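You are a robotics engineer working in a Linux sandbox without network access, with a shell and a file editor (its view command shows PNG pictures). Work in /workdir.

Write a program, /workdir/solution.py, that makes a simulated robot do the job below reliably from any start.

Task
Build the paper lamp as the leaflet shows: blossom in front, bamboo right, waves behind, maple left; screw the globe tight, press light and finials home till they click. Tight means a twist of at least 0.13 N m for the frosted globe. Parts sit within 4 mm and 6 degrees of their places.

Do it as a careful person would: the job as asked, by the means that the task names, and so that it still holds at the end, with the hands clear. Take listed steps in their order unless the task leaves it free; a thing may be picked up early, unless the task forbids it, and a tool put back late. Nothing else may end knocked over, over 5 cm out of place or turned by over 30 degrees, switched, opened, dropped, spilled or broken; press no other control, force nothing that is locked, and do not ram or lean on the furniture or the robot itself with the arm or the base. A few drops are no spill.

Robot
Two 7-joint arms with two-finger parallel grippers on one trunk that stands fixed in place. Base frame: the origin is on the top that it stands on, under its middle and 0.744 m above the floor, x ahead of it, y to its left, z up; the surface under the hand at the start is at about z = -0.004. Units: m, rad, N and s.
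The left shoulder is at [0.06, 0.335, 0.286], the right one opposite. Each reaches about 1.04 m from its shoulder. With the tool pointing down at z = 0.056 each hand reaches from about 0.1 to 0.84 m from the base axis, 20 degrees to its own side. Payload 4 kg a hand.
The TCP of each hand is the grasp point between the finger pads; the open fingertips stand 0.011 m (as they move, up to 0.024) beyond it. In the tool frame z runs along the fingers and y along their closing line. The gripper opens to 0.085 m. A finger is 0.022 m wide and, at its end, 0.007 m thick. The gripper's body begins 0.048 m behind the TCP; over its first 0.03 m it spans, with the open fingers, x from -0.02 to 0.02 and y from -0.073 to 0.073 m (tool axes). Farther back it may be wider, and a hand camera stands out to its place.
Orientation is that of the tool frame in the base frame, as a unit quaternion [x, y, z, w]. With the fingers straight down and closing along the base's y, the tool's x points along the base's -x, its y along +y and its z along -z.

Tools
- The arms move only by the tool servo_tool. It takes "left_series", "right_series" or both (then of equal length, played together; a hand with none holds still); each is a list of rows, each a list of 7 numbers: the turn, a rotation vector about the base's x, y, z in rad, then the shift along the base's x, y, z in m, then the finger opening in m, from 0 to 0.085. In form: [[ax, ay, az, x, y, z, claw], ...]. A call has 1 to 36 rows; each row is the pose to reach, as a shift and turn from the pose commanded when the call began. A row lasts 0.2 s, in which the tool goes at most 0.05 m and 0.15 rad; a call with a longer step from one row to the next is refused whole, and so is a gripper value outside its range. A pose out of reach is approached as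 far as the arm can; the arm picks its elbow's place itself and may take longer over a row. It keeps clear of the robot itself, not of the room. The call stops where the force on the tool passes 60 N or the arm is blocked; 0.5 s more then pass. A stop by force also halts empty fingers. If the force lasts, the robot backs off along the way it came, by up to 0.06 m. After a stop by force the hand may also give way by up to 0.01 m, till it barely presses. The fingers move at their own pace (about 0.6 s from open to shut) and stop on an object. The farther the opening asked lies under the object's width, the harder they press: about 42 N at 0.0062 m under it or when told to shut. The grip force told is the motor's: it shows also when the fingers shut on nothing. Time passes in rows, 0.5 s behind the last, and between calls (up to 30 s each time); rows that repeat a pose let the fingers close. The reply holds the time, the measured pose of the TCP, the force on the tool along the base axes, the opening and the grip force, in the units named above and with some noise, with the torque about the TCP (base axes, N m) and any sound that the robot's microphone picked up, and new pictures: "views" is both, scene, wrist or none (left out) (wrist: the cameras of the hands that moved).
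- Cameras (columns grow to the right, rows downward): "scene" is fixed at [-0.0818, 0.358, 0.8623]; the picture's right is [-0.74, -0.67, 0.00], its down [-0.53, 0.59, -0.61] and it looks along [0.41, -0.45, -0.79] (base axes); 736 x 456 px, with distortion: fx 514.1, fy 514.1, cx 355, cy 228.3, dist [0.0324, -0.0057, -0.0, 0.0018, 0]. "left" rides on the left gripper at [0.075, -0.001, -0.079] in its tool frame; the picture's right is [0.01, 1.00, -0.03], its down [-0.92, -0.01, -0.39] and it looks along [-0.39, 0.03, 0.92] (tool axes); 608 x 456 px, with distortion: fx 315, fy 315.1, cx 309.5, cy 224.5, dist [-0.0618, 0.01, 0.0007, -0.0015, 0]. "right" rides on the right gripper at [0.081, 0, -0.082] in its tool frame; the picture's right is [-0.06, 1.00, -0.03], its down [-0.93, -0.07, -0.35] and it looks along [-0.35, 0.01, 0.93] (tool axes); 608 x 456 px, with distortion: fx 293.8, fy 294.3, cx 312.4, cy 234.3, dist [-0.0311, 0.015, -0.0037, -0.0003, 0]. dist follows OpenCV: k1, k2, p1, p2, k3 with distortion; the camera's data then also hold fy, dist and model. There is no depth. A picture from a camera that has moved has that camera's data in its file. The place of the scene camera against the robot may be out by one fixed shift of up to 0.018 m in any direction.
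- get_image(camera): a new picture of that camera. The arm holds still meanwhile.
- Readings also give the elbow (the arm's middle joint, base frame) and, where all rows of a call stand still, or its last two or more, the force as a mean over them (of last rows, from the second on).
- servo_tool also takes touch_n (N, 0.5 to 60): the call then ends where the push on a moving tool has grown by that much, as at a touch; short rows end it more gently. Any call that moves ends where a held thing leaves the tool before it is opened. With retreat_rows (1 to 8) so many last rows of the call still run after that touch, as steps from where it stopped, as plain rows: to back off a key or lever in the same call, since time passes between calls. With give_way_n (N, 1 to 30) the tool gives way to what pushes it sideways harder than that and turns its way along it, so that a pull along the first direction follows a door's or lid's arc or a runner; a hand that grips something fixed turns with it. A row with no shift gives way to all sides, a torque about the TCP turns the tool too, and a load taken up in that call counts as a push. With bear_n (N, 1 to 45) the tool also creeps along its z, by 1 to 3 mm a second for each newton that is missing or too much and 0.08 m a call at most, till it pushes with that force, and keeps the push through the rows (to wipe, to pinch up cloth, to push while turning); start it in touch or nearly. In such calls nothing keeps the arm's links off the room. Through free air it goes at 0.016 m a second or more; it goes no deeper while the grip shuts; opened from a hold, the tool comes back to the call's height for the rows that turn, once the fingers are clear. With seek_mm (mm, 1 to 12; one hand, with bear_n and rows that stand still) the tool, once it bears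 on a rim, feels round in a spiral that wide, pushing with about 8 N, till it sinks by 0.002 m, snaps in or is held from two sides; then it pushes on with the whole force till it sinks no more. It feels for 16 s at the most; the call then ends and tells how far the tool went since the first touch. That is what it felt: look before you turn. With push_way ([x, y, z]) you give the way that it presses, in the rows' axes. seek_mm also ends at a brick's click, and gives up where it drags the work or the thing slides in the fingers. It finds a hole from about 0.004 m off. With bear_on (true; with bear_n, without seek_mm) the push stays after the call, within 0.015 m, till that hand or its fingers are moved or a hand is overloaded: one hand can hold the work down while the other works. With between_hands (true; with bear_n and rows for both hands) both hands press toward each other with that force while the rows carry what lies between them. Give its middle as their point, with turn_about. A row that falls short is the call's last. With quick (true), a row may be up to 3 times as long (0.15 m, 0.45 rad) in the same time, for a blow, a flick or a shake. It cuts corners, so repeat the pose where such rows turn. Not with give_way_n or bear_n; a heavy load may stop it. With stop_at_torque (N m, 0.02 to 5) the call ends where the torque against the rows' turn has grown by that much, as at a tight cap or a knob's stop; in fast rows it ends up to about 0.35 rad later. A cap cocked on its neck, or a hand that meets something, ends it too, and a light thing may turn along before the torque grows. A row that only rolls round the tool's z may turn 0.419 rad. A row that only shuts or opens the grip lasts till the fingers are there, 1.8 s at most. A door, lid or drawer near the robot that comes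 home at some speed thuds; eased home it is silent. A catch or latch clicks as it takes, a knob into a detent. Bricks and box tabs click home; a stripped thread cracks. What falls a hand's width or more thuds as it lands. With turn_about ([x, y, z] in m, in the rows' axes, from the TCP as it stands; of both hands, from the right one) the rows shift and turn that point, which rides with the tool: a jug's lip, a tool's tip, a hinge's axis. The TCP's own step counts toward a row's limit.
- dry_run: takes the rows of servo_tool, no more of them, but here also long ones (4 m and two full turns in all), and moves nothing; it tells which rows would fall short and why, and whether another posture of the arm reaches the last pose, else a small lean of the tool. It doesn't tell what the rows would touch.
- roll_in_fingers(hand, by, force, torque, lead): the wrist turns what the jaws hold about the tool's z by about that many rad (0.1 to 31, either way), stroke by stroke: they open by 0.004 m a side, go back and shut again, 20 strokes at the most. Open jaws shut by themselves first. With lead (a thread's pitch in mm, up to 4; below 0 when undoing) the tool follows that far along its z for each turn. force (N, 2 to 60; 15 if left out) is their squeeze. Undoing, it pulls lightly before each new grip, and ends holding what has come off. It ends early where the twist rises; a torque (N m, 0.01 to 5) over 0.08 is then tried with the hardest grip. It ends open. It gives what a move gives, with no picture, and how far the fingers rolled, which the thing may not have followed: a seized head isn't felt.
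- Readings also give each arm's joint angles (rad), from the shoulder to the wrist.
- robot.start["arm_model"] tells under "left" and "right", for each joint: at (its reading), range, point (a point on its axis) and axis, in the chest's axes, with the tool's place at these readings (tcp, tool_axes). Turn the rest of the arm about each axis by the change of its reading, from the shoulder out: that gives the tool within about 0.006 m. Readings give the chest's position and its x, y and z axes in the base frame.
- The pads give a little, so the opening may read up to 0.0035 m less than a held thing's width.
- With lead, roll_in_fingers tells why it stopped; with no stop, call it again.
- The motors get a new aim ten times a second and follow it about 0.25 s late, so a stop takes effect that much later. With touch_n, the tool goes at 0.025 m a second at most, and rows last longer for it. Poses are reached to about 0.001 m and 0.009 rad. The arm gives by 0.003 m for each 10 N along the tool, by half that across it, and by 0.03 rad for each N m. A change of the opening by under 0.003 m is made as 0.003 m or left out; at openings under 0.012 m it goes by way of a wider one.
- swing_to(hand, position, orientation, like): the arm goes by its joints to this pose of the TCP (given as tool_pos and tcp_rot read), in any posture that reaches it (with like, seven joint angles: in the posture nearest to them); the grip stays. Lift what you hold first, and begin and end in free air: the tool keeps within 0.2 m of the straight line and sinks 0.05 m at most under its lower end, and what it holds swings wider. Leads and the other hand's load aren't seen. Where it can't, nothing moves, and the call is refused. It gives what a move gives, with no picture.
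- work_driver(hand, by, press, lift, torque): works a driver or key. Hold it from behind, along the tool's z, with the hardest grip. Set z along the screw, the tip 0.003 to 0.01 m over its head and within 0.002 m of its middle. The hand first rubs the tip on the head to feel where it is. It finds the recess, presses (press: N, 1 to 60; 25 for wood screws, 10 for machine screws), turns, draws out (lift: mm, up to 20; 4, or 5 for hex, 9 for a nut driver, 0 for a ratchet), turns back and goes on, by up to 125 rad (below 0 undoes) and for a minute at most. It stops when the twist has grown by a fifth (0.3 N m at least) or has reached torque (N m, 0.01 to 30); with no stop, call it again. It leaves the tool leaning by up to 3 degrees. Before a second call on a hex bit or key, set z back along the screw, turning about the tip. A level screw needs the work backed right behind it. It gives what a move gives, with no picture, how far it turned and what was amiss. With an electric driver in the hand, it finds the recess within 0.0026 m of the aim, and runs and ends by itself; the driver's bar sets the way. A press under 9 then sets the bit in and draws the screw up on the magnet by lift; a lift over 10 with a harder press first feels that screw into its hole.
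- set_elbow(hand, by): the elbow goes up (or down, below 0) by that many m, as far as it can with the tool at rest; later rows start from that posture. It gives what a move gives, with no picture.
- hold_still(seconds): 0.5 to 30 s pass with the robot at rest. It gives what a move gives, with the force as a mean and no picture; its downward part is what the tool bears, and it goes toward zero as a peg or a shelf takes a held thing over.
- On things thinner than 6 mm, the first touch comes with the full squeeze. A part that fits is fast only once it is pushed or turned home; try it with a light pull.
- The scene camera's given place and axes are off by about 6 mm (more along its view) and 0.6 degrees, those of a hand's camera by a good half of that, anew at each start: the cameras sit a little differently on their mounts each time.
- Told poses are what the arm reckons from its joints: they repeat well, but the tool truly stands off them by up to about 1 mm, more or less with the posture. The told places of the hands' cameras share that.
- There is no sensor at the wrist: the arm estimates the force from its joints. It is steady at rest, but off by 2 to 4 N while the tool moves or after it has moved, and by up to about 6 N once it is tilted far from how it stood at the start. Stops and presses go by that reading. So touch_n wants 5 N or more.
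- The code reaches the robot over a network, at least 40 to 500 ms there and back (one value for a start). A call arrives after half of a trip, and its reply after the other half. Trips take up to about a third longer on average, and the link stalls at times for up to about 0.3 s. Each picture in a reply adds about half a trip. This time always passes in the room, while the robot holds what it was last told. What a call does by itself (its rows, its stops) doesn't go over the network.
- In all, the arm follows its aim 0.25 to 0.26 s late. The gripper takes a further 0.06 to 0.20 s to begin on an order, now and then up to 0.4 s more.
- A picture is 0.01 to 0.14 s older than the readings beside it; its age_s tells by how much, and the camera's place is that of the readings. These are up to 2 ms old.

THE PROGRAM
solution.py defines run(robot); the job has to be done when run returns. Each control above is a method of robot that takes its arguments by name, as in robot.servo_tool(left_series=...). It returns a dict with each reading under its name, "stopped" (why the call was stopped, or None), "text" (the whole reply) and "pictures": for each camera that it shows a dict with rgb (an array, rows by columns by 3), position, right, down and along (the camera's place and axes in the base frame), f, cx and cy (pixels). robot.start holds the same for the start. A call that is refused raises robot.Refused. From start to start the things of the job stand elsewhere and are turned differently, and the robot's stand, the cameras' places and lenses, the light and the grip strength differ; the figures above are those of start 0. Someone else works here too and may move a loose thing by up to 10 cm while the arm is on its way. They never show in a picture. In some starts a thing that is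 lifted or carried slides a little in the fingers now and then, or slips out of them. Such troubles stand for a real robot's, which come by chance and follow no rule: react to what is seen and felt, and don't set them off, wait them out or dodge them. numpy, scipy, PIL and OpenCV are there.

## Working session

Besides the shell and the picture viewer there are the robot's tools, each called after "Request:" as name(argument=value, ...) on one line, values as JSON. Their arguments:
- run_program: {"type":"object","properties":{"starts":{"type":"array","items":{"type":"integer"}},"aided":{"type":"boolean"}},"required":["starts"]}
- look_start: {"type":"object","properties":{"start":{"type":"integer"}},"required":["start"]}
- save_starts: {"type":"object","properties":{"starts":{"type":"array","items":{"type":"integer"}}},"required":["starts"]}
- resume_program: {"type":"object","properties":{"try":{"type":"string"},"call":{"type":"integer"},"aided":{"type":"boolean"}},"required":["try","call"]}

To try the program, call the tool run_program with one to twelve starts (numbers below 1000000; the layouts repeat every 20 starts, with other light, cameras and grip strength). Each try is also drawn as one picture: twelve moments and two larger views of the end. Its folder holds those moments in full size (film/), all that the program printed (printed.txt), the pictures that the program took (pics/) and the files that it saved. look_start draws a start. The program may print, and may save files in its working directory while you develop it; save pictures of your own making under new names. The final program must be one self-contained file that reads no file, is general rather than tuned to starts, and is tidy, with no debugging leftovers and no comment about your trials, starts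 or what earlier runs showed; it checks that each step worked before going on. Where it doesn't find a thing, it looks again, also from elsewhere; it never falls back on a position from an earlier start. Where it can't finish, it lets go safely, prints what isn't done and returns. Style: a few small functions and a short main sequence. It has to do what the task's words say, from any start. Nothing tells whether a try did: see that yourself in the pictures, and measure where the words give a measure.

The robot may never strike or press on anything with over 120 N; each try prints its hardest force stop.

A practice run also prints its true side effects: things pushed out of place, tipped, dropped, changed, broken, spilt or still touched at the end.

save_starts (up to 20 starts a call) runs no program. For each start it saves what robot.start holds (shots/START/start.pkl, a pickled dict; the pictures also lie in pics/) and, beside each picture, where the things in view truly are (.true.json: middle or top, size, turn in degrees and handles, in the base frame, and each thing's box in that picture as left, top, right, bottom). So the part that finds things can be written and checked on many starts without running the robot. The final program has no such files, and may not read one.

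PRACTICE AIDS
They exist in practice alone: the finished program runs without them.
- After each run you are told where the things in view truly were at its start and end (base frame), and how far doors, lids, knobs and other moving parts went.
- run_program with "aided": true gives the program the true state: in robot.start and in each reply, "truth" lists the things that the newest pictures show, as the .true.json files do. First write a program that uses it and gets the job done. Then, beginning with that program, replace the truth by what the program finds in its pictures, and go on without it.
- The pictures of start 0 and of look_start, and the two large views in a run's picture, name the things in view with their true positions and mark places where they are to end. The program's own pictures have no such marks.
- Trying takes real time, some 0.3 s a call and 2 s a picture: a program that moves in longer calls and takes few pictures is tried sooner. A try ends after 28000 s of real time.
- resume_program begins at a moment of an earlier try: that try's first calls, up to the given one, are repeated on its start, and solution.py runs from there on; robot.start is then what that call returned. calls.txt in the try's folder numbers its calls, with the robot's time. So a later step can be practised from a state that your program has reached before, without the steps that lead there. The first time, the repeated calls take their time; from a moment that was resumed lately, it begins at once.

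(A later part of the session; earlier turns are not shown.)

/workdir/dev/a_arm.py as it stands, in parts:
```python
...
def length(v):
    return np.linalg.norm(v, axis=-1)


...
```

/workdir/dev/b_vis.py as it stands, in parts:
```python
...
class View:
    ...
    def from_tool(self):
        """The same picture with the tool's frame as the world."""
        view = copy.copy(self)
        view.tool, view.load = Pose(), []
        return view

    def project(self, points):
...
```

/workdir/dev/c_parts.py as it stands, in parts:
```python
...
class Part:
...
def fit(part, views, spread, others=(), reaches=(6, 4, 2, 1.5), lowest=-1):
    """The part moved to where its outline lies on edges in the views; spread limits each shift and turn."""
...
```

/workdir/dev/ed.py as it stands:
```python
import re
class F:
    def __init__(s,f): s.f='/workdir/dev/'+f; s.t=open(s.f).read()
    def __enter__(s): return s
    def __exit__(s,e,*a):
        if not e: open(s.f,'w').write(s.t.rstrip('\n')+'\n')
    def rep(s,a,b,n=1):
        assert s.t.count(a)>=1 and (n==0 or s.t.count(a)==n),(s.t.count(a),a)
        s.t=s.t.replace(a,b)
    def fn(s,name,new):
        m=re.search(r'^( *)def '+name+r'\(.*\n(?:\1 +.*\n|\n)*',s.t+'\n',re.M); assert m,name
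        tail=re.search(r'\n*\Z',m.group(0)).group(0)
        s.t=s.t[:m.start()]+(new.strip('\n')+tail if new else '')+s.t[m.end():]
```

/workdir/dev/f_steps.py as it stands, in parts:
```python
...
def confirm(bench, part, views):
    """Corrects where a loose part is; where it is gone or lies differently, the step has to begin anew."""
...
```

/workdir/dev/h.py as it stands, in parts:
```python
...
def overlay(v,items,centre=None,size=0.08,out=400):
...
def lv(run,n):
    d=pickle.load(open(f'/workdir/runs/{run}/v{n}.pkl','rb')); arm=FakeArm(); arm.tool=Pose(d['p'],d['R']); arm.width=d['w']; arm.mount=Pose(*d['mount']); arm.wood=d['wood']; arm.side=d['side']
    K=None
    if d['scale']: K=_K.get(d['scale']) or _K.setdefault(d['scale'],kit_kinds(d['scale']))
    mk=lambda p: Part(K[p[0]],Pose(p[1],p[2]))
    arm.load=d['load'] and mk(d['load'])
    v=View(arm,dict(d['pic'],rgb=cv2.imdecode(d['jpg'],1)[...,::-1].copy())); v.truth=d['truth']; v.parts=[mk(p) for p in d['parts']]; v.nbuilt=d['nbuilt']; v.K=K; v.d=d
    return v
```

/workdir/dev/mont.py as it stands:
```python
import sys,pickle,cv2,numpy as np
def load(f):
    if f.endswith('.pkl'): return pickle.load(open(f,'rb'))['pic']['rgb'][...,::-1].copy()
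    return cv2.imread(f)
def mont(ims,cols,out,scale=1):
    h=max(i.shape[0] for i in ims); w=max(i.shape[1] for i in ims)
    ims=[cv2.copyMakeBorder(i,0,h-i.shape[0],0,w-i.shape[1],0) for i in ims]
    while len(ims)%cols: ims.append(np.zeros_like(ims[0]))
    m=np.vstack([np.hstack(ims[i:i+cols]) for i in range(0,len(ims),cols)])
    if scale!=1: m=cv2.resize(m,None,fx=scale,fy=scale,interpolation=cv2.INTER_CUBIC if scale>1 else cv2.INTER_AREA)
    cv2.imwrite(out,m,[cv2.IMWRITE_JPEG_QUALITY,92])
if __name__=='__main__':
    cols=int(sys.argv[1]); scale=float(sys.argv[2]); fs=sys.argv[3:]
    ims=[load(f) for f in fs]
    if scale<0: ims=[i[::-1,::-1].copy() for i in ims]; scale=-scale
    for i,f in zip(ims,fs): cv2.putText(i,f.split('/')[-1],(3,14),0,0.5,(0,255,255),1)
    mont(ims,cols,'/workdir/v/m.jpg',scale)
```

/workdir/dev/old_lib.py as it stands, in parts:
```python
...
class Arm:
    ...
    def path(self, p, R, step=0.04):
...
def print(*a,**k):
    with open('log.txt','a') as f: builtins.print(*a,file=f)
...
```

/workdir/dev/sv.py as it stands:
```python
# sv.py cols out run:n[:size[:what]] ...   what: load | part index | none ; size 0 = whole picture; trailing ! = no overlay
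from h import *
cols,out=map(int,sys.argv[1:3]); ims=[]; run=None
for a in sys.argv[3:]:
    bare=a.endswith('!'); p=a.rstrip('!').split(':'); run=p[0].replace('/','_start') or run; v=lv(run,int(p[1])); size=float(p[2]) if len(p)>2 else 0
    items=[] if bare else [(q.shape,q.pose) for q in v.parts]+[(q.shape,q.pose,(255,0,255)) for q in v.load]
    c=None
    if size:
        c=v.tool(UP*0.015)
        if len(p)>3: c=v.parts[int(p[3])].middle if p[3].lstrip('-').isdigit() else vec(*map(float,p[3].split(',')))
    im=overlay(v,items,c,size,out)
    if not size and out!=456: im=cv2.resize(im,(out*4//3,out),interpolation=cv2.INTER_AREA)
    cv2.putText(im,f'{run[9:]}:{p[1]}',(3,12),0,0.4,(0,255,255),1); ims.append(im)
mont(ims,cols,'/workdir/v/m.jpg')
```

```bash
cd /workdir && sed -i 's/\\(\[ -\[\]\\)0/\\([[ -]\\)0/' dev/lg && for s in 0 1 3 5 6 7 104; do echo "== $s"; dev/lg 017/$s 'MISHAP|END|rolled|  globe|heard|went|STOP|stopped' | grep -v TOUCH; done; echo; dev/lg 017/10 'finial' | head -20
```

```text
== 0
128 #21    > l [.281 -.054 .055] F [-3.6 5.9 25.5] heard: snap
240 #27    > r [.282 -.054 .093] F [1.3 -.1 -.3] fingers rolled: 15.882|strokes: 6
245 #27   globe [-.5 -.5 1.7] -.080
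579 #75    > r [.353 -.283 .215] F [.9 1.7 -.7] STOP the held thing left the tool
579 #75 MISHAP the slat slipped out of the fingers
579 #76 END [(' slat', [.35, -.261, .023], 7)]
== 1
138 #21    > l [.277 .030 .050] F [1.2 1.5 .7] went: [-.0024, .002, -.0053]|heard: snap|STOP it sank and bears again, or is held from two sides
192 #24    > r [.274 .202 .028] F [1.7 .2 .9] STOP the held thing left the tool
194 #24 MISHAP the fingers missed the globe
229 #29 MISHAP the globe was not where it had been
404 #42    > l [.280 .030 .093] F [3.7 4.2 6.9] went: [-.0019, -.0002, -.0005]
421 #42    > l [.281 .031 .093] F [.9 .5 5.3] went: [.0007, .0012, .0]
421 #42 MISHAP the globe did not go in
421 #43 END []
== 3
240 #29    > r [.332 -.070 .063] F [-5.9 -4.2 24.6] heard: snap
403 #39    > r [.331 -.070 .103] F [-1.3 .3 .1] fingers rolled: 15.882|strokes: 6
408 #39   globe [-.1 .3 2.6] .030
605 #69 MISHAP the slat was not where it had been
719 #88 MISHAP the slat was not where it had been
755 #93 MISHAP the slat was not where it had been
791 #98 MISHAP the slat was not where it had been
== 5
131 #21    > l [.343 -.098 .056] F [-1.7 4.4 18.0] heard: snap
== 6
124 #18 MISHAP the fingers met something beside the light
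148 #23 MISHAP the light was not where it had been
291 #36    > l [.287 .011 .056] F [-3.7 9.2 35.4] heard: snap
433 #50    > l [.288 .013 .105] F [1.6 -2.0 3.0] went: [.0013, .002, -.0053]|STOP it sank and bears again, or is held from two sides
450 #50    > l [.288 .010 .105] F [7.4 10.0 10.8] went: [-.0007, -.002, .0001]
450 #50 MISHAP the globe did not go in
450 #51 END []
== 7
219 #29    > r [.237 -.142 .053] F [-3.4 -6.4 34.7] heard: snap
335 #35    > l [.236 -.141 .089] F [-1.4 -.6 -.5] fingers rolled: 17.802|strokes: 6
339 #35   globe [.2 .7 3.3] .010
441 #55 MISHAP the post was not where it had been
512 #68 MISHAP the post was not where it had been
531 #70 MISHAP the post lies differently
== 104
122 #21    > l [.228 -.058 .057] F [-7.4 11.5 34.1] heard: snap
274 #31    > r [.225 -.058 .099] F [.5 1.1 .9] fingers rolled: 15.533|strokes: 6
278 #31   globe [-.4 .3 3.4] .170
375 #43    > l [.278 -.005 .151] F [-.6 1.5 -.2] went: [.0025, -.0012, -.0206]|STOP it sank and bears again, or is held from two sides

93 #16 notice finial [.203 .039 .017] True .528 -
93 #16 notice finial [.251 .078 .017] True .534 -
93 #16 notice finial [.180 .166 .017] True .555 -
93 #16 notice finial [.172 .132 .017] True .542 -
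964 #122 STEP ('finial', 0)
964 #122 PLAN finial [.251 .078 .017] 9.061 left [.0 .0 -1.0] .000 -> [.368 -.105 .184]
971 #123 refit finial .592 [.8 .1 -.2] .615 [.8 .0 -.7] True -
976 #124 refit finial .583 [-.419 -.524 -.396] .590 [-.391 -.519 -.434] True -
985 #125   load finial .390 .392 [-.430 -.115 .675] .001 - w .021
988 #126   load finial .484 .467 [-.110 -.113 .120] .003 - w .021
990 #127   load finial .395 .408 [-.479 .027 .524] -.002 - w .021
1006 #128 BUILT finial .052 [.073 .219 -.155] - cpu 31.232
1006 #128 STEP ('finial', 1)
1006 #128 PLAN finial [.180 .166 .017] 15.507 right [.0 .0 -1.0] 2.200 -> [.226 .126 .005]
1037 #129 refit finial .572 [.562 -.683 -.070] .554 [.639 -.662 -.125] True -
1041 #130 refit finial .526 [.233 .174 .225] .527 [.224 .159 .268] True -
1050 #131   load finial .341 .332 [-.622 -.013 .263] -.005 - w .022
1069 #132   load finial .272 .291 [-.672 .003 .180] -.006 - w .022
1077 #132 PLAN finial [.226 .126 .018] 9.755 left [-.1 .0 -1.0] 2.200 -> [.226 .126 .005]
```

```bash
cd /workdir/dev && python3 sv.py 2 456 017/10:120 :122 :126 :127
```

```text
(no output)
```

View /workdir/v/m.jpg

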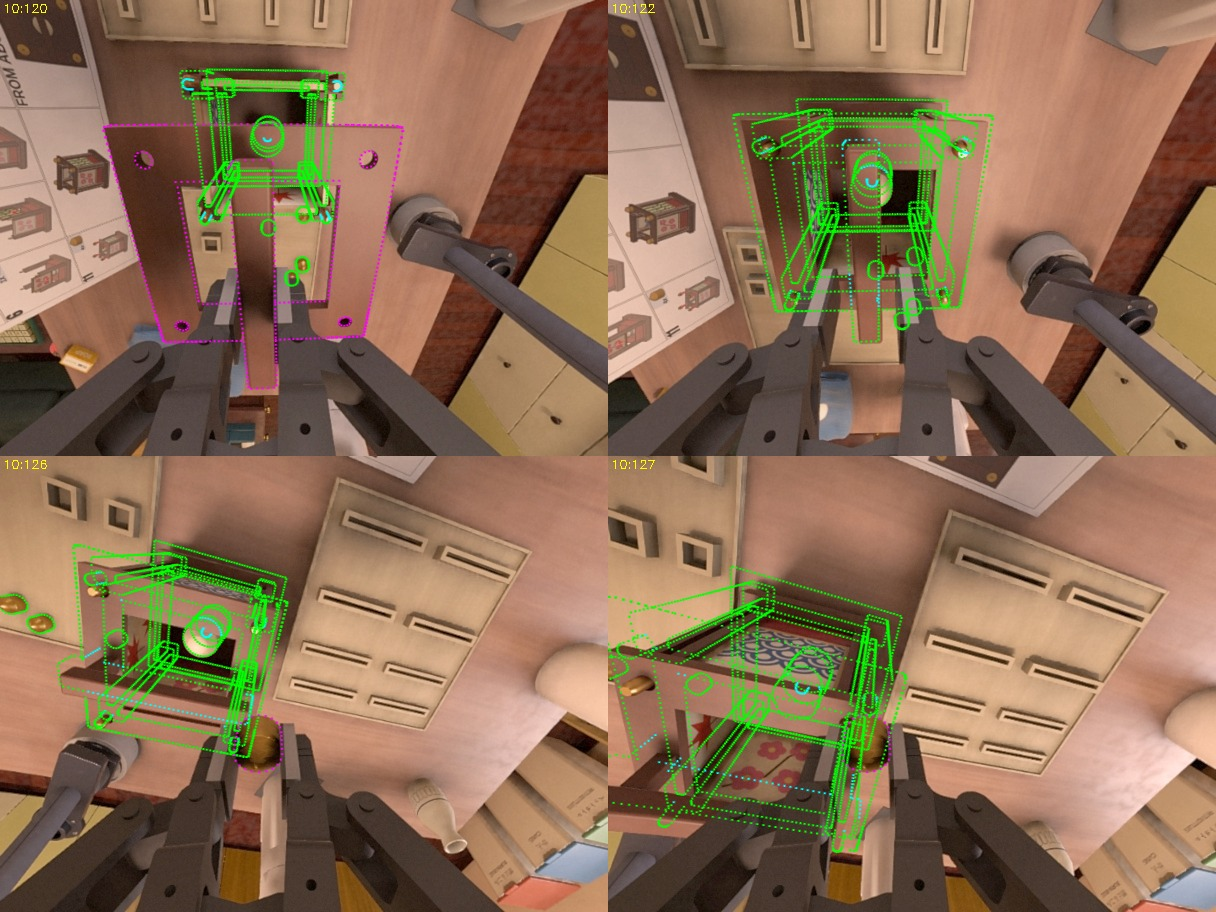

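```bash
cd /workdir && for s in 0 1 3 5 6 7 10 104; do echo "== $s"; dev/lg 017/$s ' load ' | grep -v finial | sed -E 's/^[0-9]+ (#[0-9]+) +load ([a-z]+) [^ ]+ [^ ]+ \[.*\] [^ ]+ (err.*|-) w.*/\1 \2 \3/; s/err//; s/(\.[0-9])[0-9]+/\1/g' | awk '{k=$2; n=$1; $1="";$2=""; if(c%3==0) printf("%s%s %s",(c?"\n":""),n,k); printf("%s",$0); c++} END{print ""}'; done
```

```text
== 0
#19 light  [.1 .2 -.2]  [-.2 .0 -.3]  [-.3 -.6 -1.5] tilt1
#25 globe  [-.0 -.2 -.5]  [-.4 -.3 -.6]  [-.9 -.5 -1.2]
#31 post  [-.1 .3 1.0]  [-.5 .1 1.0]  [-.2 -.3 2.2]
#37 post  [-.0 -.4 -.2]  [.2 .0 -.2]  [-.4 -.0 -1.1]
#43 post  [-.5 -.0 -.2]  [.1 .2 .0]  [-.7 .6 -.9] tilt1
#49 post  [-.4 -.5 -.1]  [-.4 -.1 -.8]  [-.7 .1 -.7]
#55 slat  [-.6 -.5 .1] tilt1  [.7 -1.1 3.1] tilt1  [-.3 -.9 3.2] tilt1
#62 slat  [-.0 -.1 .1] tilt1  [.2 .1 -.5]  [-.6 -.3 -.5]
#69 slat  [-1.0 .8 -.7] tilt1  [-.9 -.8 .3]  [-.3 -.2 -.1]
== 1
#19 light  [.9 .2 -1.0]  [-1.0 .2 -.4]  [-.6 -.1 -.2]
#32 globe  [.1 -1.8 5.1] tilt91  [-.5 1.3 5.6] tilt91  [2.2 1.8 5.0] tilt92
#37 globe  [-4.7 2.3 2.3] tilt2  [.0 1.2 3.1]  [1.5 .5 3.2]
#42 globe  [1.1 -.0 3.5]
== 3
#19 light  [-.2 -.1 -.3] tilt90  [-.6 .4 .3] tilt90  [-.1 .7 .4] tilt90
#24 light  [.1 .6 1.3]  [-.4 -.1 1.9]  [.5 -.1 .8]
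#29 light  [.3 .5 1.5]  [-.4 -2.8 .5] tilt92  [-.1 .7 -2.4] tilt2
#37 globe  [-.6 .8 -1.2]  [-1.2 -.4 -1.6]  [-.3 -.7 -1.5]
#43 post  [-.3 .2 -.1]  [.2 .6 -.1]  [.1 .4 .0]
#49 post  [-.8 .5 -.1]  [-.0 -.1 .2]  [.0 .5 -.2]
#55 post  [-.9 .5 -.6]  [.9 .7 -.3]  [.4 1.1 -.3]
#61 post  [-.7 .8 .5]  [.0 -.1 .3]  [.7 .0 -.8]
#72 slat  [.1 -.0 -.0] tilt1  [-.1 .4 -.6]  [.7 -.4 -.8]
#79 slat  [-.0 -.6 -1.2] tilt1  [-.1 -.3 -.8]  [.1 .2 -.8] tilt1
== 5
#19 light  [-.0 .2 -.7]  [-.1 .4 -.6]  [.3 -.6 -.7]
#25 globe  [.2 -.1 .0] tilt92  [-.0 .3 .0] tilt91  [-.3 -.3 -.0] tilt92
== 6
#26 light  [.1 .2 .0] tilt90  [.3 .1 .4] tilt90  [-.2 .1 .9] tilt90
#31 light  [-.4 -.4 .6]  [-.1 .6 1.3]  [-.2 .0 .9]
#36 light  [-.2 -.0 .6] tilt1  [-.0 -.6 .1] tilt92  [-.0 -.6 .1] tilt92
#44 globe  [-.8 -.4 1.1] tilt92  [-.6 -.6 5.9] tilt3  [1.2 -2.1 9.9] tilt1
#49 globe  [2.2 -.1 9.5]  [2.0 .1 10.0]
== 7
#19 light  [-.5 -.4 .6] tilt90  [-.1 -.0 -.0] tilt90  [-.5 .4 .9] tilt90
#24 light  [-1.0 .1 .7]  [-.0 .2 1.1]  [.2 .5 1.1] tilt1
#29 light  [.2 1.0 .5]  [-.5 -.6 -.1]  [-.4 .3 -.4]
#35 globe  [-.8 .6 -.4]  [.2 -.2 -.6]  [-.2 .3 -.9]
#41 post  [-.1 .5 -1.1]
== 10
#19 light  [.9 -.9 -.7] tilt90  [-.1 -.2 -1.3] tilt90  [-.2 .2 -.7] tilt90
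#24 light  [1.4 -.7 -.2]  [-.0 -.4 .3]  [-.2 .1 .7]
#29 light  [-.0 -.8 .3]  [.9 -.3 -.4]  [.2 -.1 -1.0]
#35 globe  [.3 -.1 -.8]  [-.2 .6 1.1]  [.2 .2 .6]
#41 post  [.2 .4 .1]  [1.3 1.1 1.8]  [1.5 .5 1.4]
#47 post  [1.7 .6 1.1]  [-.1 .2 -1.5]  [-.2 .3 -1.5] tilt1
#53 post  [.1 .7 -2.2]  [.0 1.6 -1.5]  [.9 .5 -1.5]
#59 post  [1.4 .9 -2.4]  [-.2 -1.0 -1.8]  [-.7 .0 -1.7]
#65 slat  [-.7 .2 -2.3]  [.5 -2.4 -1.7]  [-1.5 -.8 -1.9]
#72 slat  [-2.4 -.2 -1.9]  [-.2 -.0 -1.8] tilt1  [-.3 .3 -2.0]
#79 slat  [.4 .0 -2.3]  [-.6 .2 -2.3]  [.6 .2 -1.5]
#86 slat  [1.0 -.4 -2.4]  [.4 -1.1 -1.4]  [-.6 1.0 -1.3] tilt1
#93 panel  [-.5 1.0 -1.3]  [-.3 1.5 -.5]  [1.6 .6 -1.2]
#100 panel  [1.4 -.1 -1.3] tilt1  [-.0 .9 -1.0]  [.1 1.1 -.7]
#107 panel  [.2 1.6 -2.0] tilt1  [-.7 .9 -1.2]  [1.4 .4 -1.0] tilt1
#114 panel  [1.3 -.3 -1.0]  [-.2 .1 -.0]  [.6 -.6 -.8]
#121 frame  [.1 .3 -1.1]
== 104
#19 light  [-.9 .0 -1.0]  [-1.0 -.9 -.9]  [-.5 -.6 -.6]
#25 globe  [-.3 .1 -.0] tilt92  [.0 -.6 -.5] tilt2  [-1.3 .2 .9]
#30 globe  [-1.0 -1.1 .8]  [-1.3 -1.0 .3]  [.4 -.0 -1.2]
#36 post  [.2 -.4 -1.3]  [.1 -.2 -.9] tilt1  [-.0 -.6 -.8]
#42 post  [1.2 .5 -.9]  [1.1 -.7 -.8]  [.2 1.3 -.3]
#48 post  [1.3 -.5 -.5]  [1.7 -.4 -1.1]  [.9 -1.5 -1.1]
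#54 post  [-1.2 -.2 -1.4]  [-1.8 -1.0 -.8]  [-.3 .0 -.0] tilt1
#60 slat  [.4 .0 -.4] tilt1  [-.2 -.1 -.1]  [.7 .2 .2] tilt1
```

```bash
cd /workdir
dev/lg 017/3 | sed -n '/STEP (.slat., .blossom/,$p' | grep -v -E ' load |  base|swing|board|pin' | head -50; dev/lg 017/7 | sed -n '/STEP (.post., 1/,$p' | grep -v -E ' load |  base|swing'
```

```text
574 #64 STEP ('slat', 'blossom')
574 #64 PLAN slat [.312 -.247 .022] 1.489 right [.0 .0 -1.0] .000 -> [.277 -.071 .102]
586 #65   others pan1.3 pan0.9 sla0.4 sla0.6 fin0.6 fin0.6 fin0.5
586 #65 refit slat .135 [3.2 -.8 -.0] .026 [4.1 -13.2 .4] True err[2.7 -1.6 -.9]
605 #69 notice slat [.312 -.246 .022] True .371 err[.089 -.333 -.637]
605 #69 MISHAP the slat was not where it had been
605 #69 STEP ('slat', 'blossom')
605 #69 PLAN slat [.312 -.246 .022] 1.490 right [.0 .0 -1.0] .000 -> [.277 -.071 .102]
608 #70   others pan1.3 pan1.0 sla0.7 fin0.6 fin0.6 fin0.4 sla0.5
608 #70 refit slat .180 [3.4 -1.4 -.0] .028 [3.5 5.1 .1] True err[3.5 -1.8 -.6]
612 #71 refit slat .206 [-2.2 1.5 .0] .109 [-3.5 1.4 .1] True err[1.3 -.2 -.6]
642 #76 BUILT slat .282 [3.7 .1 .0] err[.4 -.2 1.8] cpu 25.154
642 #76 STEP ('slat', 'bamboo')
642 #76 PLAN slat [.306 -.390 .022] 2.499 right [.1 .0 -1.0] .000 -> [.332 -.123 .103]
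646 #77   others pan1.3 pan1.3 pan1.1 sla0.3 sla0.3 sla1.8 fin0.4 fin0.6
646 #77 refit slat .169 [2.0 .5 .0] .018 [2.0 -.1 .7] True err[.4 -.1 -.9]
650 #78 refit slat .367 [-.008 .586 .009] .139 [-.0 -.2 .7] True err[.4 .4 -.9]
686 #83 BUILT slat .349 [.003 -.151 -.146] err[.3 -.0 1.5] cpu 26.345
686 #83 STEP ('slat', 'waves')
686 #83 PLAN slat [.268 -.242 .022] 2.671 left [.0 .0 -1.0] .000 -> [.384 -.069 .103]
698 #84   others pan1.2 pan1.2 pan0.9 sla1.2 sla0.6 fin0.3
698 #84 refit slat .146 [-.1 5.8 .0] .012 [-.4 2.4 .6] True err[-.1 5.7 -1.0]
719 #88 notice slat [.268 -.242 .023] True .383 err[.120 .015 -.431]
719 #88 MISHAP the slat was not where it had been
719 #88 STEP ('slat', 'waves')
719 #88 PLAN slat [.268 -.242 .023] 2.669 left [.0 .0 -1.0] .000 -> [.384 -.069 .103]
733 #89   others pan1.2 pan1.2 pan0.9 sla1.2 fin0.4 sla0.3
733 #89 refit slat .127 [-.6 1.4 -.0] .005 [1.7 -10.9 .0] True err[-.5 1.5 -.4]
755 #93 notice slat [.268 -.242 .023] True .376 err[.010 -.053 -.455]
755 #93 MISHAP the slat was not where it had been
755 #93 STEP ('slat', 'waves')
755 #93 PLAN slat [.268 -.242 .023] 2.669 left [.0 .0 -1.0] .000 -> [.384 -.069 .103]
769 #94   others pan1.2 pan1.2 pan0.9 sla1.2 fin0.4 sla0.3
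769 #94 refit slat .113 [-.7 1.7 .0] .003 [-.7 2.1 .0] True err[-.7 1.7 -.5]
791 #98 notice slat [.268 -.242 .023] True .383 err[.202 .412 -.469]
791 #98 MISHAP the slat was not where it had been
380 #42 STEP ('post', 1)
380 #42 PLAN post [.375 .107 .081] 1.755 left [.0 .0 -1.0] .000 -> [.270 -.085 .008]
384 #43   others pos0.6 pos0.3 pos0.3 fra0.9 fin0.8 fin0.9 fin1.2 fin0.8
384 #43 refit post .101 [2.5 1.1 -.0] .033 [-1.3 -5.2 -.8] True err[3.0 2.2 -.2]
441 #55 notice post [.374 .109 .080] True .287 err[.0 3.0 -1.0]
441 #55 MISHAP the post was not where it had been
441 #55 STEP ('post', 1)
441 #55 PLAN post [.374 .109 .080] 1.751 left [.0 .0 -1.0] .000 -> [.270 -.085 .008]
453 #56   others pos0.4 pos0.8 fra0.6 fin0.6 fin0.9 fin1.1 fin0.7 pos0.5
453 #56 refit post .134 [-10.5 1.6 .0] .032 [-10.9 .1 .1] True err[-10.5 4.5 -1.0]
512 #68 notice post [.374 .109 .080] True .254 err[.0 3.2 -1.0]
512 #68 MISHAP the post was not where it had been
512 #68 STEP ('post', 1)
512 #68 PLAN post [.374 .109 .080] 1.751 left [.0 .0 -1.0] .000 -> [.270 -.085 .008]
528 #69   others pan0.5 pos1.1 pos1.5 fra0.4 fin1.0 pos0.9
528 #69 refit post .223 [-2.9 -.7 -.0] .148 [9.2 -6.0 .0] True err[-2.9 2.6 -1.0]
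531 #70 refit post .324 [9.0 -4.6 -.0] .327 [8.6 -4.5 -.0] True err[6.1 -2.0 -1.0]
531 #70 MISHAP the post lies differently
```

```bash
cd /workdir/dev && python3 sv.py 4 330 017/3:65:.14:.312,-.247,.022! :65:.14:.312,-.247,.022 :84:.14:.268,-.242,.022! :84:.14:.268,-.242,.022 017/7:43:.12:.375,.107,.1! :43:.12:.375,.107,.1 :70:.12:.375,.107,.1! :70:.12:.375,.107,.1
```

```text
(no output)
```

View /workdir/v/m.jpg

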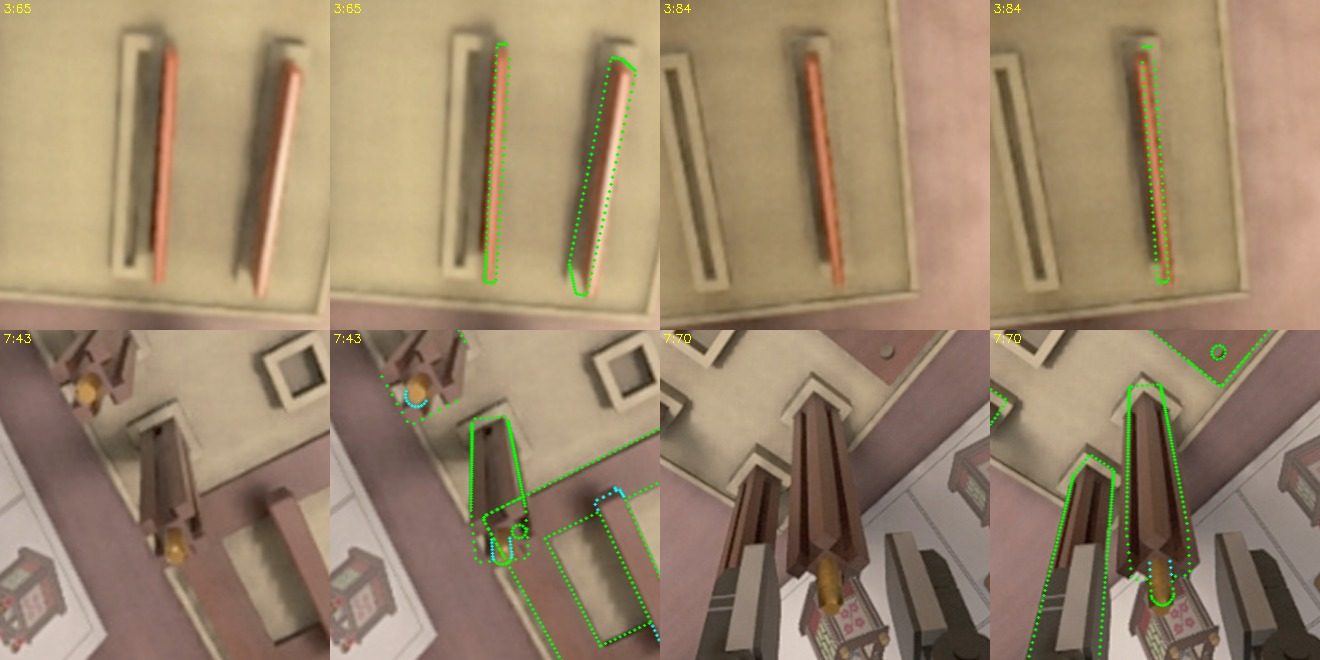

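```bash
cd /workdir && dev/lg 017/1 | sed -n '/STEP (.globe/,$p' | grep -v -E '  base|others' | head -42; dev/lg 017/6 | sed -n '/STEP (.light/,$p' | grep -v -E '  base|others' | head -14; cat > dev/moves.py <<'E'
import sys,pickle,glob,numpy as np
for run in sys.argv[1:]:
    last={}; n=1
    while True:
        try: d=pickle.load(open(f"/workdir/runs/{run.replace('/','_start')}/v{n}.pkl",'rb'))
        except FileNotFoundError: break
        for t in d['truth']:
            c=np.array(t['centre']); L=last.setdefault(t['name'],[])
            if n>16 and L and c[2]<0.11 and min(np.linalg.norm(c-x) for x in L)>0.012 and not (d['load'] and d['load'][0] in t['name']) and min(np.linalg.norm((c-p[1])[:2]) for p in d['parts'] if p[0] in t['name'] or p[0]=='base')>0.008:
                o=min(L,key=lambda x:np.linalg.norm(c-x)); print(run,n,t['name'],o,'->',c,t['tilt'],'tcp',d['p'].round(3))
            L.append(c)
        n+=1
E
python3 dev/moves.py 017/{0,1,3,5,6,7,10,104}
```

```text
150 #22 STEP ('globe', 0)
150 #22 PLAN globe [.273 .200 .014] 36.720 right [-1.0 .0 .1] .000 -> [.137 .155 .016]
153 #22 swing [.9 .1 -.3 1.6 .3 1.4 -1.4] [-.8 .0 .0 1.5 .0 1.7 2.5]
167 #22 swing [-.0 -.0 .8 1.5 .0 1.7 2.5] [1.3 .8 .0 .7 .1 1.7 -2.4]
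184 #23 refit globe .671 [2.6 .6 -.0] .665 [2.6 .6 .2] False err[.215 -.224 .218] tilt92
187 #24 refit globe .379 [-.049 -.055 -.024] .374 [-.049 -.089 .181] False err[-8.8 29.7 -.8] tilt92
192 #24    > r [.274 .202 .028] F [1.7 .2 .9] STOP the held thing left the tool
194 #24 MISHAP the fingers missed the globe
194 #24 STEP ('globe', 0)
194 #24 PLAN globe [.275 .201 .014] 38.758 right [-1.0 .0 .3] .000 -> [.137 .155 .016]
198 #25 refit globe .040 [-.3 1.0 -.0] .017 [-4.8 -36.3 .2] False err[-41.2 89.8 5.2] tilt92
200 #25 swing [1.3 1.0 .2 .3 .0 2.0 -2.4] [-.8 .0 .0 1.5 -.0 1.7 2.5]
229 #29 notice globe [.316 .113 .014] False .578 err[-.0 1.4 5.0] tilt92
229 #29 MISHAP the globe was not where it had been
229 #29 STEP ('globe', 0)
229 #29 PLAN globe [.316 .113 .014] 41.230 right [.0 1.0 -.0] 6 -> [.137 .155 .016]
232 #29 swing [.2 -.1 -.3 1.7 -.0 1.6 -2.3] [-.8 .0 .0 1.5 .0 1.7 2.5]
249 #29 swing [-.6 .0 .3 1.5 .0 1.7 2.5] [1.0 .5 .0 1.3 -.0 1.4 -2.6]
266 #30 refit globe .525 [.9 -2.6 -.0] .515 [.9 -2.7 .4] False err[.9 -1.2 5.0] tilt92
269 #31 refit globe .365 [-.587 -.109 -.098] .340 [-.687 -.220 .348] False err[.3 -1.3 4.9] tilt92
279 #32   load globe .260 .416 [.2 .1 1.9] .010 err[.1 -1.8 5.1] tilt91 w .049
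280 #32 swing [1.1 .5 .0 1.2 -.0 1.5 -2.6] [1.4 .5 .0 1.2 -.0 1.5 1.0]
293 #33   load globe .024 .159 [.3 .0 2.2] .010 err[-.5 1.3 5.6] tilt91 w .049
297 #33    > r [.154 .171 .028] F [-.6 .3 .9] TOUCH
301 #33 PLAN globe [.154 .171 .014] 14.895 left [.5 .0 -.9] .000 -> [.434 .034 -.000]
304 #33 swing [1.4 .5 -.0 .9 .0 1.7 1.0] [-.8 .0 .0 1.5 -.0 1.7 2.5]
315 #34 refit globe .716 [-2.4 -4.0 -.0] .707 [-2.4 -4.0 .3] False err[1.6 1.5 5.1] tilt92
318 #34 swing [-.4 .5 -.1 1.9 -.4 1.7 2.8] [-.1 .3 .0 2.3 -.6 1.6 2.8]
322 #35 refit globe .523 [.306 .649 -.109] .428 [-1.1 -.9 .3] False err[1.9 2.1 4.9] tilt92
330 #36   load globe .317 .438 [-2.8 -.1 4.4] -.046 err[2.2 1.8 5.0] tilt92 w .032
332 #36 swing [-.9 .3 -.9 2.2 -.5 1.5 2.5] [.8 .1 .0 1.9 .3 .7 2.5]
342 #37   load globe .162 .237 [-.9 .0 2.3] -.033 err[-4.7 2.3 2.3] tilt2 w .032
345 #37    > l [.428 .036 .033] F [2.3 2.0 .6] TOUCH
350 #37 PLAN globe [.434 .034 .021] 2.210 left [.0 .0 -1.0] .000 -> [.283 .028 .051]
351 #37 swing [.7 .1 -.1 1.9 .4 .6 2.5] [.7 .4 .0 1.4 -.0 1.3 -2.1]
367 #38 refit globe .501 [4.0 -.7 -.0] .492 [4.1 .0 2.1] True err[.3 1.0 3.1]
370 #39 refit globe .390 [-.028 .202 -.118] .286 [.1 .8 2.1] True err[.3 1.2 2.9]
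379 #40   load globe .075 .198 [.4 .0 1.4] .013 err[.0 1.2 3.1] w .032
382 #41   load globe .199 .231 [.222 -.110 .648] -.002 err[1.5 .5 3.2] w .032
384 #42   load globe .201 .262 [.584 -.231 .331] .004 err[1.1 -.0 3.5] w .032
387 #42    > l [.282 .030 .093] F [.5 2.2 1.1] TOUCH
387 #42   sink [.4 .3 -2.6]
97 #16 STEP ('light', 0)
97 #16 PLAN light [.338 .325 .019] 26.589 left [-.9 .0 -.5] .000 -> [.448 .012 .002]
106 #16 swing [1.1 -.1 .7 1.9 .1 1.4 2.0] [-.6 .3 .0 1.8 -.4 1.5 -.7]
116 #17 refit light .405 [1.1 .1 -.0] .394 [1.1 -.1 -.1] False err[.9 .4 -.3] tilt90
121 #18 refit light .221 [-.044 .086 -.004] .155 [-2.4 .1 -.1] False err[-26.1 26.5 -.3] tilt90
124 #18    > l [.343 .341 .048] F [-1.1 -.1 8.0] TOUCH
124 #18 MISHAP the fingers met something beside the light
124 #18 STEP ('light', 0)
124 #18 PLAN light [.339 .325 .019] 26.633 left [-.9 .0 -.5] .000 -> [.448 .012 .002]
128 #19 refit light .075 [-3.9 -6.6 .0] .117 [30.8 -39.0 -.1] False err[-32.1 18.9 -.2] tilt90
148 #23 notice light [.367 .300 .019] False .429 err[.395 .286 -.135] tilt90
148 #23 MISHAP the light was not where it had been
148 #23 STEP ('light', 0)
148 #23 PLAN light [.367 .300 .019] 29.088 left [1.0 .0 -.1] .000 -> [.502 -.046 .020]
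017/0 76 lacquered slat [ 0.347 -0.247  0.018] -> [ 0.35  -0.261  0.023] 7 tcp [ 0.353 -0.283  0.215]
017/1 24 frosted globe [0.273 0.2   0.015] -> [0.284 0.171 0.015] 92 tcp [0.275 0.203 0.068]
017/1 25 frosted globe [0.284 0.171 0.015] -> [0.316 0.112 0.009] 92 tcp [0.259 0.24  0.234]
017/1 34 frosted globe [0.154 0.171 0.03 ] -> [0.15  0.166 0.009] 92 tcp [0.254 0.271 0.236]
017/3 21 battery light [ 0.525 -0.143  0.045] -> [ 0.527 -0.142  0.019] 90 tcp [ 0.427 -0.044  0.235]
017/5 27 frosted globe [0.164 0.024 0.038] -> [0.164 0.024 0.012] 92 tcp [0.222 0.082 0.235]
017/6 18 battery light [0.338 0.325 0.019] -> [0.365 0.299 0.019] 90 tcp [0.341 0.34  0.07 ]
017/6 28 battery light [ 0.482 -0.026  0.039] -> [ 0.482 -0.026  0.013] 90 tcp [0.385 0.072 0.234]
017/6 42 frosted globe [ 0.482 -0.026  0.038] -> [ 0.482 -0.025  0.012] 92 tcp [0.382 0.075 0.235]
017/7 21 battery light [ 0.434 -0.102  0.038] -> [ 0.435 -0.101  0.012] 90 tcp [ 0.296 -0.044  0.234]
017/10 21 battery light [0.396 0.012 0.045] -> [0.395 0.011 0.018] 90 tcp [ 0.485 -0.076  0.235]
```

```bash
cd /workdir
for s in 5 10 104; do dev/lg 017/$s | tail -4; done; for s in 0 1 3 5 6 7 10 104; do dev/lg 017/$s swing | wc -l; done; python3 -c "
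import pickle,numpy as np
s=pickle.load(open('shots/0/start.pkl','rb'))
for k,v in s['arm_model']['left'].items(): print(k,np.array(v).round(3).tolist())
print(np.array(s['arm_model']['right']['axis']).round(2).tolist(),s['arm_model']['right']['range'])
"; dev/lg 017/10 swing | cut -c1-100
```

```text
181 #27 refit globe .572 [-.4 -.8 -.0] .552 [2.4 2.2 4.7] False err[-.3 -1.3 .1] tilt92
185 #28 refit globe .528 [-.194 .083 .279] .243 [-2.8 -2.5 4.8] False err[-.5 -1.2 .3] tilt92
194 #29   load globe .400 .400 [.1 -.0 -1.0] -.006 err[-.358 -.332 -.048] tilt92 w .033
196 #29 swing [.9 .0 .2 2.0 -.6 1.2 -1.3] [.9 .1 .0 2.3 -1.9 .6 2.3]
1069 #132   load finial .272 .291 [-.672 .003 .180] -.006 - w .022
1072 #132    > r [.226 .126 .038] F [-.3 -.2 1.4] TOUCH
1077 #132 PLAN finial [.226 .126 .018] 9.755 left [-.1 .0 -1.0] 2.200 -> [.226 .126 .005]
1082 #132 swing [1.2 .4 -.0 1.1 .0 1.7 1.9] [-.8 .0 .0 1.5 -.0 1.7 2.5]
488 #64 refit slat .620 [1.9 1.2 -.0] .512 [2.2 1.3 -.3] True err[-.249 .476 -.064]
492 #65 refit slat .466 [.091 -.033 .012] .383 [.079 -.031 -.322] True err[-.158 .443 -.052]
500 #66   load slat .530 .632 [-1.3 -.2 .2] .006 err[.7 .2 .2] tilt1 w .004
502 #66 swing [1.3 1.0 .0 .2 -.1 1.8 -2.9] [1.2 .4 .0 1.3 .1 1.5 1.9]
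10
14
10
6
13
13
19
10
at [-0.005, 0.345, -0.673, 1.445, 0.214, 1.427, 2.472]
range [[-3.054, 3.054], [-2.199, 2.199], [-3.054, 3.054], [0.035, 2.531], [-3.054, 3.054], [-2.042, 2.042], [-3.054, 3.054]]
point [[0.06, 0.33, -0.128], [0.06, 0.335, 0.0], [0.131, 0.342, 0.198], [0.199, 0.338, 0.397], [0.356, 0.204, 0.369], [0.438, 0.139, 0.353], [0.438, 0.139, 0.186]]
axis [[0.0, 0.0, -1.0], [-0.005, 1.0, 0.0], [0.338, 0.002, 0.941], [0.583, 0.785, -0.211], [0.776, -0.615, -0.144], [0.621, 0.784, -0.001], [-0.001, 0.0, -1.0]]
8 #0 swing [-.7 .6 -1.6 1.2 .6 1.9 2.5] [.9 .1 .0 1.2 -.0 1.8 2.4]
31 #5 swing [1.8 .0 .6 1.9 .0 1.3 -2.6] [.0 -.1 .0 1.9 -.0 1.4 -2.0]
60 #9 swing [.4 .2 -.6 1.2 .1 1.8 2.3] [1.1 .7 .0 .9 -.0 1.6 2.3]
73 #12 swing [1.3 .2 .5 1.7 -.1 1.3 -.5] [1.0 .7 .0 .8 -.0 1.6 -2.2]
107 #16 swing [-.2 -.0 .6 1.5 .0 1.7 2.5] [1.3 .7 .0 .8 -.0 1.6 1.0]
129 #19 swing [1.3 .7 .0 .7 .0 1.7 1.0] [.8 .4 .0 1.3 -.0 1.5 -1.6]
151 #20 swing [.8 .4 .0 1.4 -.0 1.3 -1.5] [.2 .8 .0 1.1 -.6 1.8 2.2]
228 #30 swing [.6 .1 -.3 1.8 .1 1.2 2.6] [1.2 .6 .0 1.1 -.0 1.4 -2.7]
348 #36 swing [1.8 .8 2.1 1.5 -.7 2.0 -3.1] [-.8 .0 .0 1.5 -.0 1.7 2.5]
384 #39 swing [.4 .1 -.2 1.4 .0 1.7 .7] [.9 .6 .0 .6 -.0 1.9 1.9]
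555 #64 swing [-1.0 -.4 -1.4 1.6 -.4 1.6 -1.7] [.9 .0 .0 1.8 -.0 1.3 -2.2]
607 #70 swing [1.2 .9 -.2 .4 .1 1.8 .0] [1.0 .5 .0 1.0 -.0 1.6 1.8]
649 #75 swing [1.0 .1 1.2 1.9 -.1 1.2 -1.0] [-.1 .1 .0 1.8 .0 1.2 -1.2]
704 #84 swing [.1 -.0 -.2 1.8 .0 1.3 -1.6] [.9 .2 .0 1.4 -.0 1.5 2.5]
825 #102 swing [.5 .1 -.2 1.8 .0 1.2 2.7] [.0 .4 .0 1.3 -.0 1.4 -1.3]
893 #112 swing [.3 .4 -.0 1.1 .0 1.6 -1.6] [.9 .2 .0 1.2 -.0 1.7 2.5]
1019 #128 swing [.1 -.0 .9 1.5 .0 1.7 2.4] [1.3 .5 .0 1.3 .0 1.4 -2.9]
1052 #131 swing [1.5 .5 .2 1.2 -.1 1.4 -2.8] [1.2 .4 .0 1.3 -.0 1.4 1.9]
1082 #132 swing [1.2 .4 -.0 1.1 .0 1.7 1.9] [-.8 .0 .0 1.5 -.0 1.7 2.5]Traceback (most recent call last):
  File "<string>", line 4, in <module>
    for k,v in s['arm_model']['left'].items(): print(k,np.array(v).round(3).tolist())
                                                       ~~~~~~~~~~~~~~~~~^^^
numpy._core._exceptions._UFuncOutputCastingError: Cannot cast ufunc 'multiply' output from dtype('float64') to dtype('bool') with casting rule 'same_kind'
```

```bash
cd /workdir && dev/lg 017/10 '  base' | tail -24; dev/lg 017/3 '  base' | tail -6; cd dev; python3 sv.py 3 400 017/10:126:.2:.295,-.068,.2! :127:.1:.368,-.105,.2! :121:.2!
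```

```text
461 #52   base .583 [-.341 -.307 .011] err[-.658 .027 .332]
464 #53   base .589 [.595 .226 -.269] err[-.063 .253 .064]
495 #58   base .521 [-1.0 -.8 .1] err[-1.1 -.5 .2]
497 #59   base .501 [1.3 .5 -.2] err[.167 -.002 -.003]
553 #64   base .455 [-.493 -.472 .195] err[-.326 -.474 .192]
562 #65   base .483 [-.219 -.123 -.047] err[-.545 -.597 .145]
614 #71   base .518 [.607 .537 .041] err[.062 -.061 .187]
616 #72   base .550 [-.198 .074 -.128] err[-.136 .014 .058]
668 #78   base .505 [-.198 -.604 .079] err[-.334 -.590 .137]
669 #79   base .516 [.018 -.144 -.183] err[-.3 -.7 -.0]
718 #85   base .522 [.9 .7 .3] err[.549 .006 .238]
720 #86   base .508 [-.535 .009 .056] err[.014 .016 .294]
760 #92   base .424 [-.421 -.550 .128] err[-.407 -.534 .422]
762 #93   base .429 [.169 -.127 .173] err[-.238 -.661 .595]
803 #99   base .389 [-.002 -.167 .053] err[-.2 -.8 .6]
805 #100   base .434 [-.278 -.141 -.058] err[-.5 -1.0 .6]
856 #106   base .382 [.017 .542 .068] err[-.501 -.428 .658]
857 #107   base .375 [.252 -.277 -.039] err[-.2 -.7 .6]
907 #113   base .421 [-.3 1.1 .0] err[-.539 .378 .654]
909 #114   base .454 [.386 -.645 .087] err[-.2 -.3 .7]
954 #120   base .204 [-.082 -.594 -.017] err[-.2 -.9 .7]
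955 #121   base .236 [2.0 1.4 -.0] err[1.8 .5 .6]
988 #126   base .243 [.8 -4.4 .0] err[2.6 -3.9 .4]
990 #127   base .143 [-2.7 .1 -.0] err[-.1 -3.8 -.2]
561 #62   base .549 [-1.5 -.2 .2] err[-1.9 .4 .7]
564 #63   base .499 [1.3 -.1 -.1] err[-.664 .342 .604]
624 #73   base .474 [.9 -.4 .2] err[.2 -.1 .8]
626 #74   base .478 [.039 -.176 .143] err[.3 -.3 1.0]
668 #80   base .520 [-.021 .152 .027] err[.2 -.1 1.0]
670 #81   base .530 [.109 -.066 -.283] err[.3 -.2 .7]
```

View /workdir/v/m.jpg

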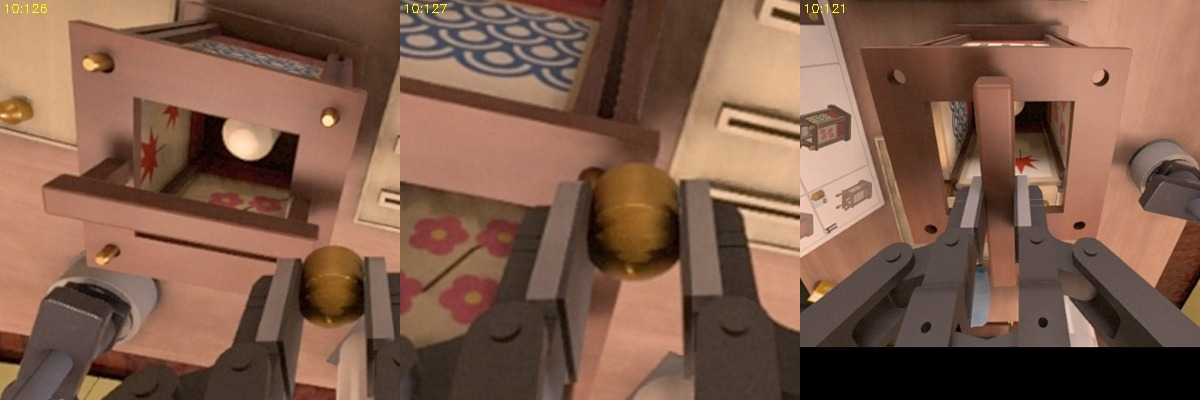

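```bash
cd /workdir
cd dev && cat > t_slide.py <<'E'
from h import *
def terr(v,part):
    T=[t for t in v.truth if part.kind.name in t['name']]
    if not T: return None
    e=min((part.middle-t['centre'] for t in T),key=length); return e if length(e)<0.03 else None
for run in sys.argv[1:]:
    run=run.replace('/','_start')
    for n in range(1,400):
        f=f'/workdir/runs/{run}/v{n}.pkl'
        if not os.path.exists(f): break
        if not pickle.load(open(f,'rb'))['load']: continue
        v=lv(run,n); L=v.arm.load; g=-v.tool.R[2]; tv=v.from_tool()
        fs=[fit(Part(L.kind,L.pose+g*d),[tv],(0.0002,0.0003,0.0002,0.001,0.003,0.001),reaches=(3,2)) for d in np.arange(-4,13,2)/1000]
        b=max(fs,key=lambda f:f.score); e=terr(v,v.load[0]); est=(b.pose.p-L.pose.p)@g*1000
        print(run[9:],n,L.kind.name,'true %.1f'%(e[2]*1000) if e is not None else 'true nan','est %.1f'%est,' '.join('%02.0f'%(f.score*100) for f in fs))
E
(python3 t_slide.py 017/{0,1,3,5} > /tmp/s1 & python3 t_slide.py 017/{6,7,10,104} > /tmp/s2; wait); cat /tmp/s1 /tmp/s2 | wc -l; cat /tmp/s1 /tmp/s2 | awk '{d=$7-$5; if(d<0)d=-d; if(d>2.2||$5>2.5||$5=="nan")print}'
```

```text
194
0 31 post true 1.0 est -2.0 46 46 45 43 42 43 43 42 42
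0 33 post true 2.2 est -2.0 37 39 38 38 35 34 34 33 33
0 38 post true -0.3 est -4.0 56 55 54 51 50 49 49 48 48
0 39 post true -1.1 est -4.0 42 42 41 40 40 40 40 40 39
0 43 post true -0.3 est -4.0 33 31 31 30 30 29 30 30 30
0 44 post true 0.0 est -4.0 50 48 48 45 44 43 43 43 42
0 49 post true -0.2 est -4.0 43 42 42 39 37 36 37 35 35
0 50 post true -0.8 est -4.0 50 50 49 47 45 46 46 46 45
0 55 slat true 0.1 est -4.0 60 58 57 51 53 48 43 41 34
0 56 slat true 3.1 est -0.0 46 51 53 49 50 47 47 45 44
0 57 slat true 3.2 est 2.0 42 43 50 51 46 43 44 40 38
0 58 slat true 3.2 est 4.0 17 15 14 15 18 13 14 15 15
0 69 slat true -0.7 est -4.0 57 56 54 52 49 45 41 37 35
1 32 globe true 5.1 est 2.1 05 06 03 41 14 03 04 04 04
1 33 globe true 5.6 est 2.1 04 07 03 14 04 03 03 02 03
1 36 globe true 5.0 est 1.9 10 14 30 31 21 21 17 10 10
1 40 globe true 3.1 est 2.0 05 05 08 11 04 05 04 05 05
1 41 globe true 3.2 est 2.0 07 07 17 22 14 12 10 09 12
1 42 globe true 3.5 est 2.0 06 07 18 24 15 15 10 11 14
1 43 globe true 3.0 est 2.0 07 07 17 19 13 10 11 15 14
3 50 post true 0.3 est -2.0 48 51 50 48 46 45 44 44 43
3 80 slat true -0.8 est -4.0 51 51 51 46 43 42 44 38 33
6 45 globe true 5.9 est 5.9 09 11 11 14 14 33 16 13 12
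6 48 globe true 9.9 est 6.0 09 10 15 18 36 40 24 12 11
6 49 globe true 9.5 est 6.0 07 09 11 12 18 24 18 12 10
6 50 globe true 10.0 est 6.0 08 08 14 14 25 34 25 15 14
6 51 globe true 9.8 est 6.0 07 08 12 15 21 27 20 13 09
10 59 post true -2.4 est -0.1 29 32 32 31 29 29 28 28 29
10 79 slat true -2.3 est -0.0 50 58 58 55 48 51 50 47 44
10 84 slat true -2.3 est -0.0 50 55 56 56 53 49 50 50 45
10 86 slat true -2.4 est -0.0 55 59 59 54 52 51 49 46 43
10 92 panel true -1.3 est 4.0 56 58 61 61 61 60 58 55 50
10 100 panel true -1.3 est 4.0 71 71 74 72 75 74 72 69 63
10 105 panel true -1.0 est -4.0 46 40 45 43 44 44 40 36 36
10 107 panel true -2.0 est 4.0 67 69 73 71 73 73 69 66 64
10 114 panel true -1.0 est 6.0 69 70 73 73 73 73 70 65 62
10 125 finial true nan est -0.0 04 06 39 19 04 05 06 09 08
10 126 finial true nan est -0.0 05 06 49 14 02 08 02 07 09
10 127 finial true nan est -0.0 05 06 37 06 02 09 02 09 06
10 131 finial true nan est -0.1 03 30 31 12 06 04 05 06 08
10 132 finial true nan est -0.0 02 19 22 09 09 03 03 05 06
104 53 post true -1.1 est -4.0 47 44 42 42 41 41 41 41 40
104 54 post true -1.4 est -4.0 49 48 43 41 42 41 41 40 40
104 55 post true -0.8 est -4.0 31 27 27 27 26 26 26 26 27
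104 62 slat true -0.6 est 6.0 24 26 29 26 28 30 29 27 27
```

```bash
cd /workdir/dev && cat > /tmp/t.py <<'E'
import sys; sys.path.insert(0,'/workdir/dev')
from h import *
ims=[]
for r,n in (('0',32),('104',54),('0',55),('0',56),('0',57),('104',62),('10',92),('10',100)):
    v=lv('017_start'+r,n); im=overlay(v,[(q.shape,q.pose,(255,0,255)) for q in v.load]); x=int(v.project(v.tool.p)[0])
    ims.append(cv2.resize(im[60:456,x-45:x+45],None,fx=1.9,fy=1.9,interpolation=cv2.INTER_CUBIC))
mont(ims,8,'/workdir/v/m.jpg')
E
python3 /tmp/t.py
```

```text
(no output)
```

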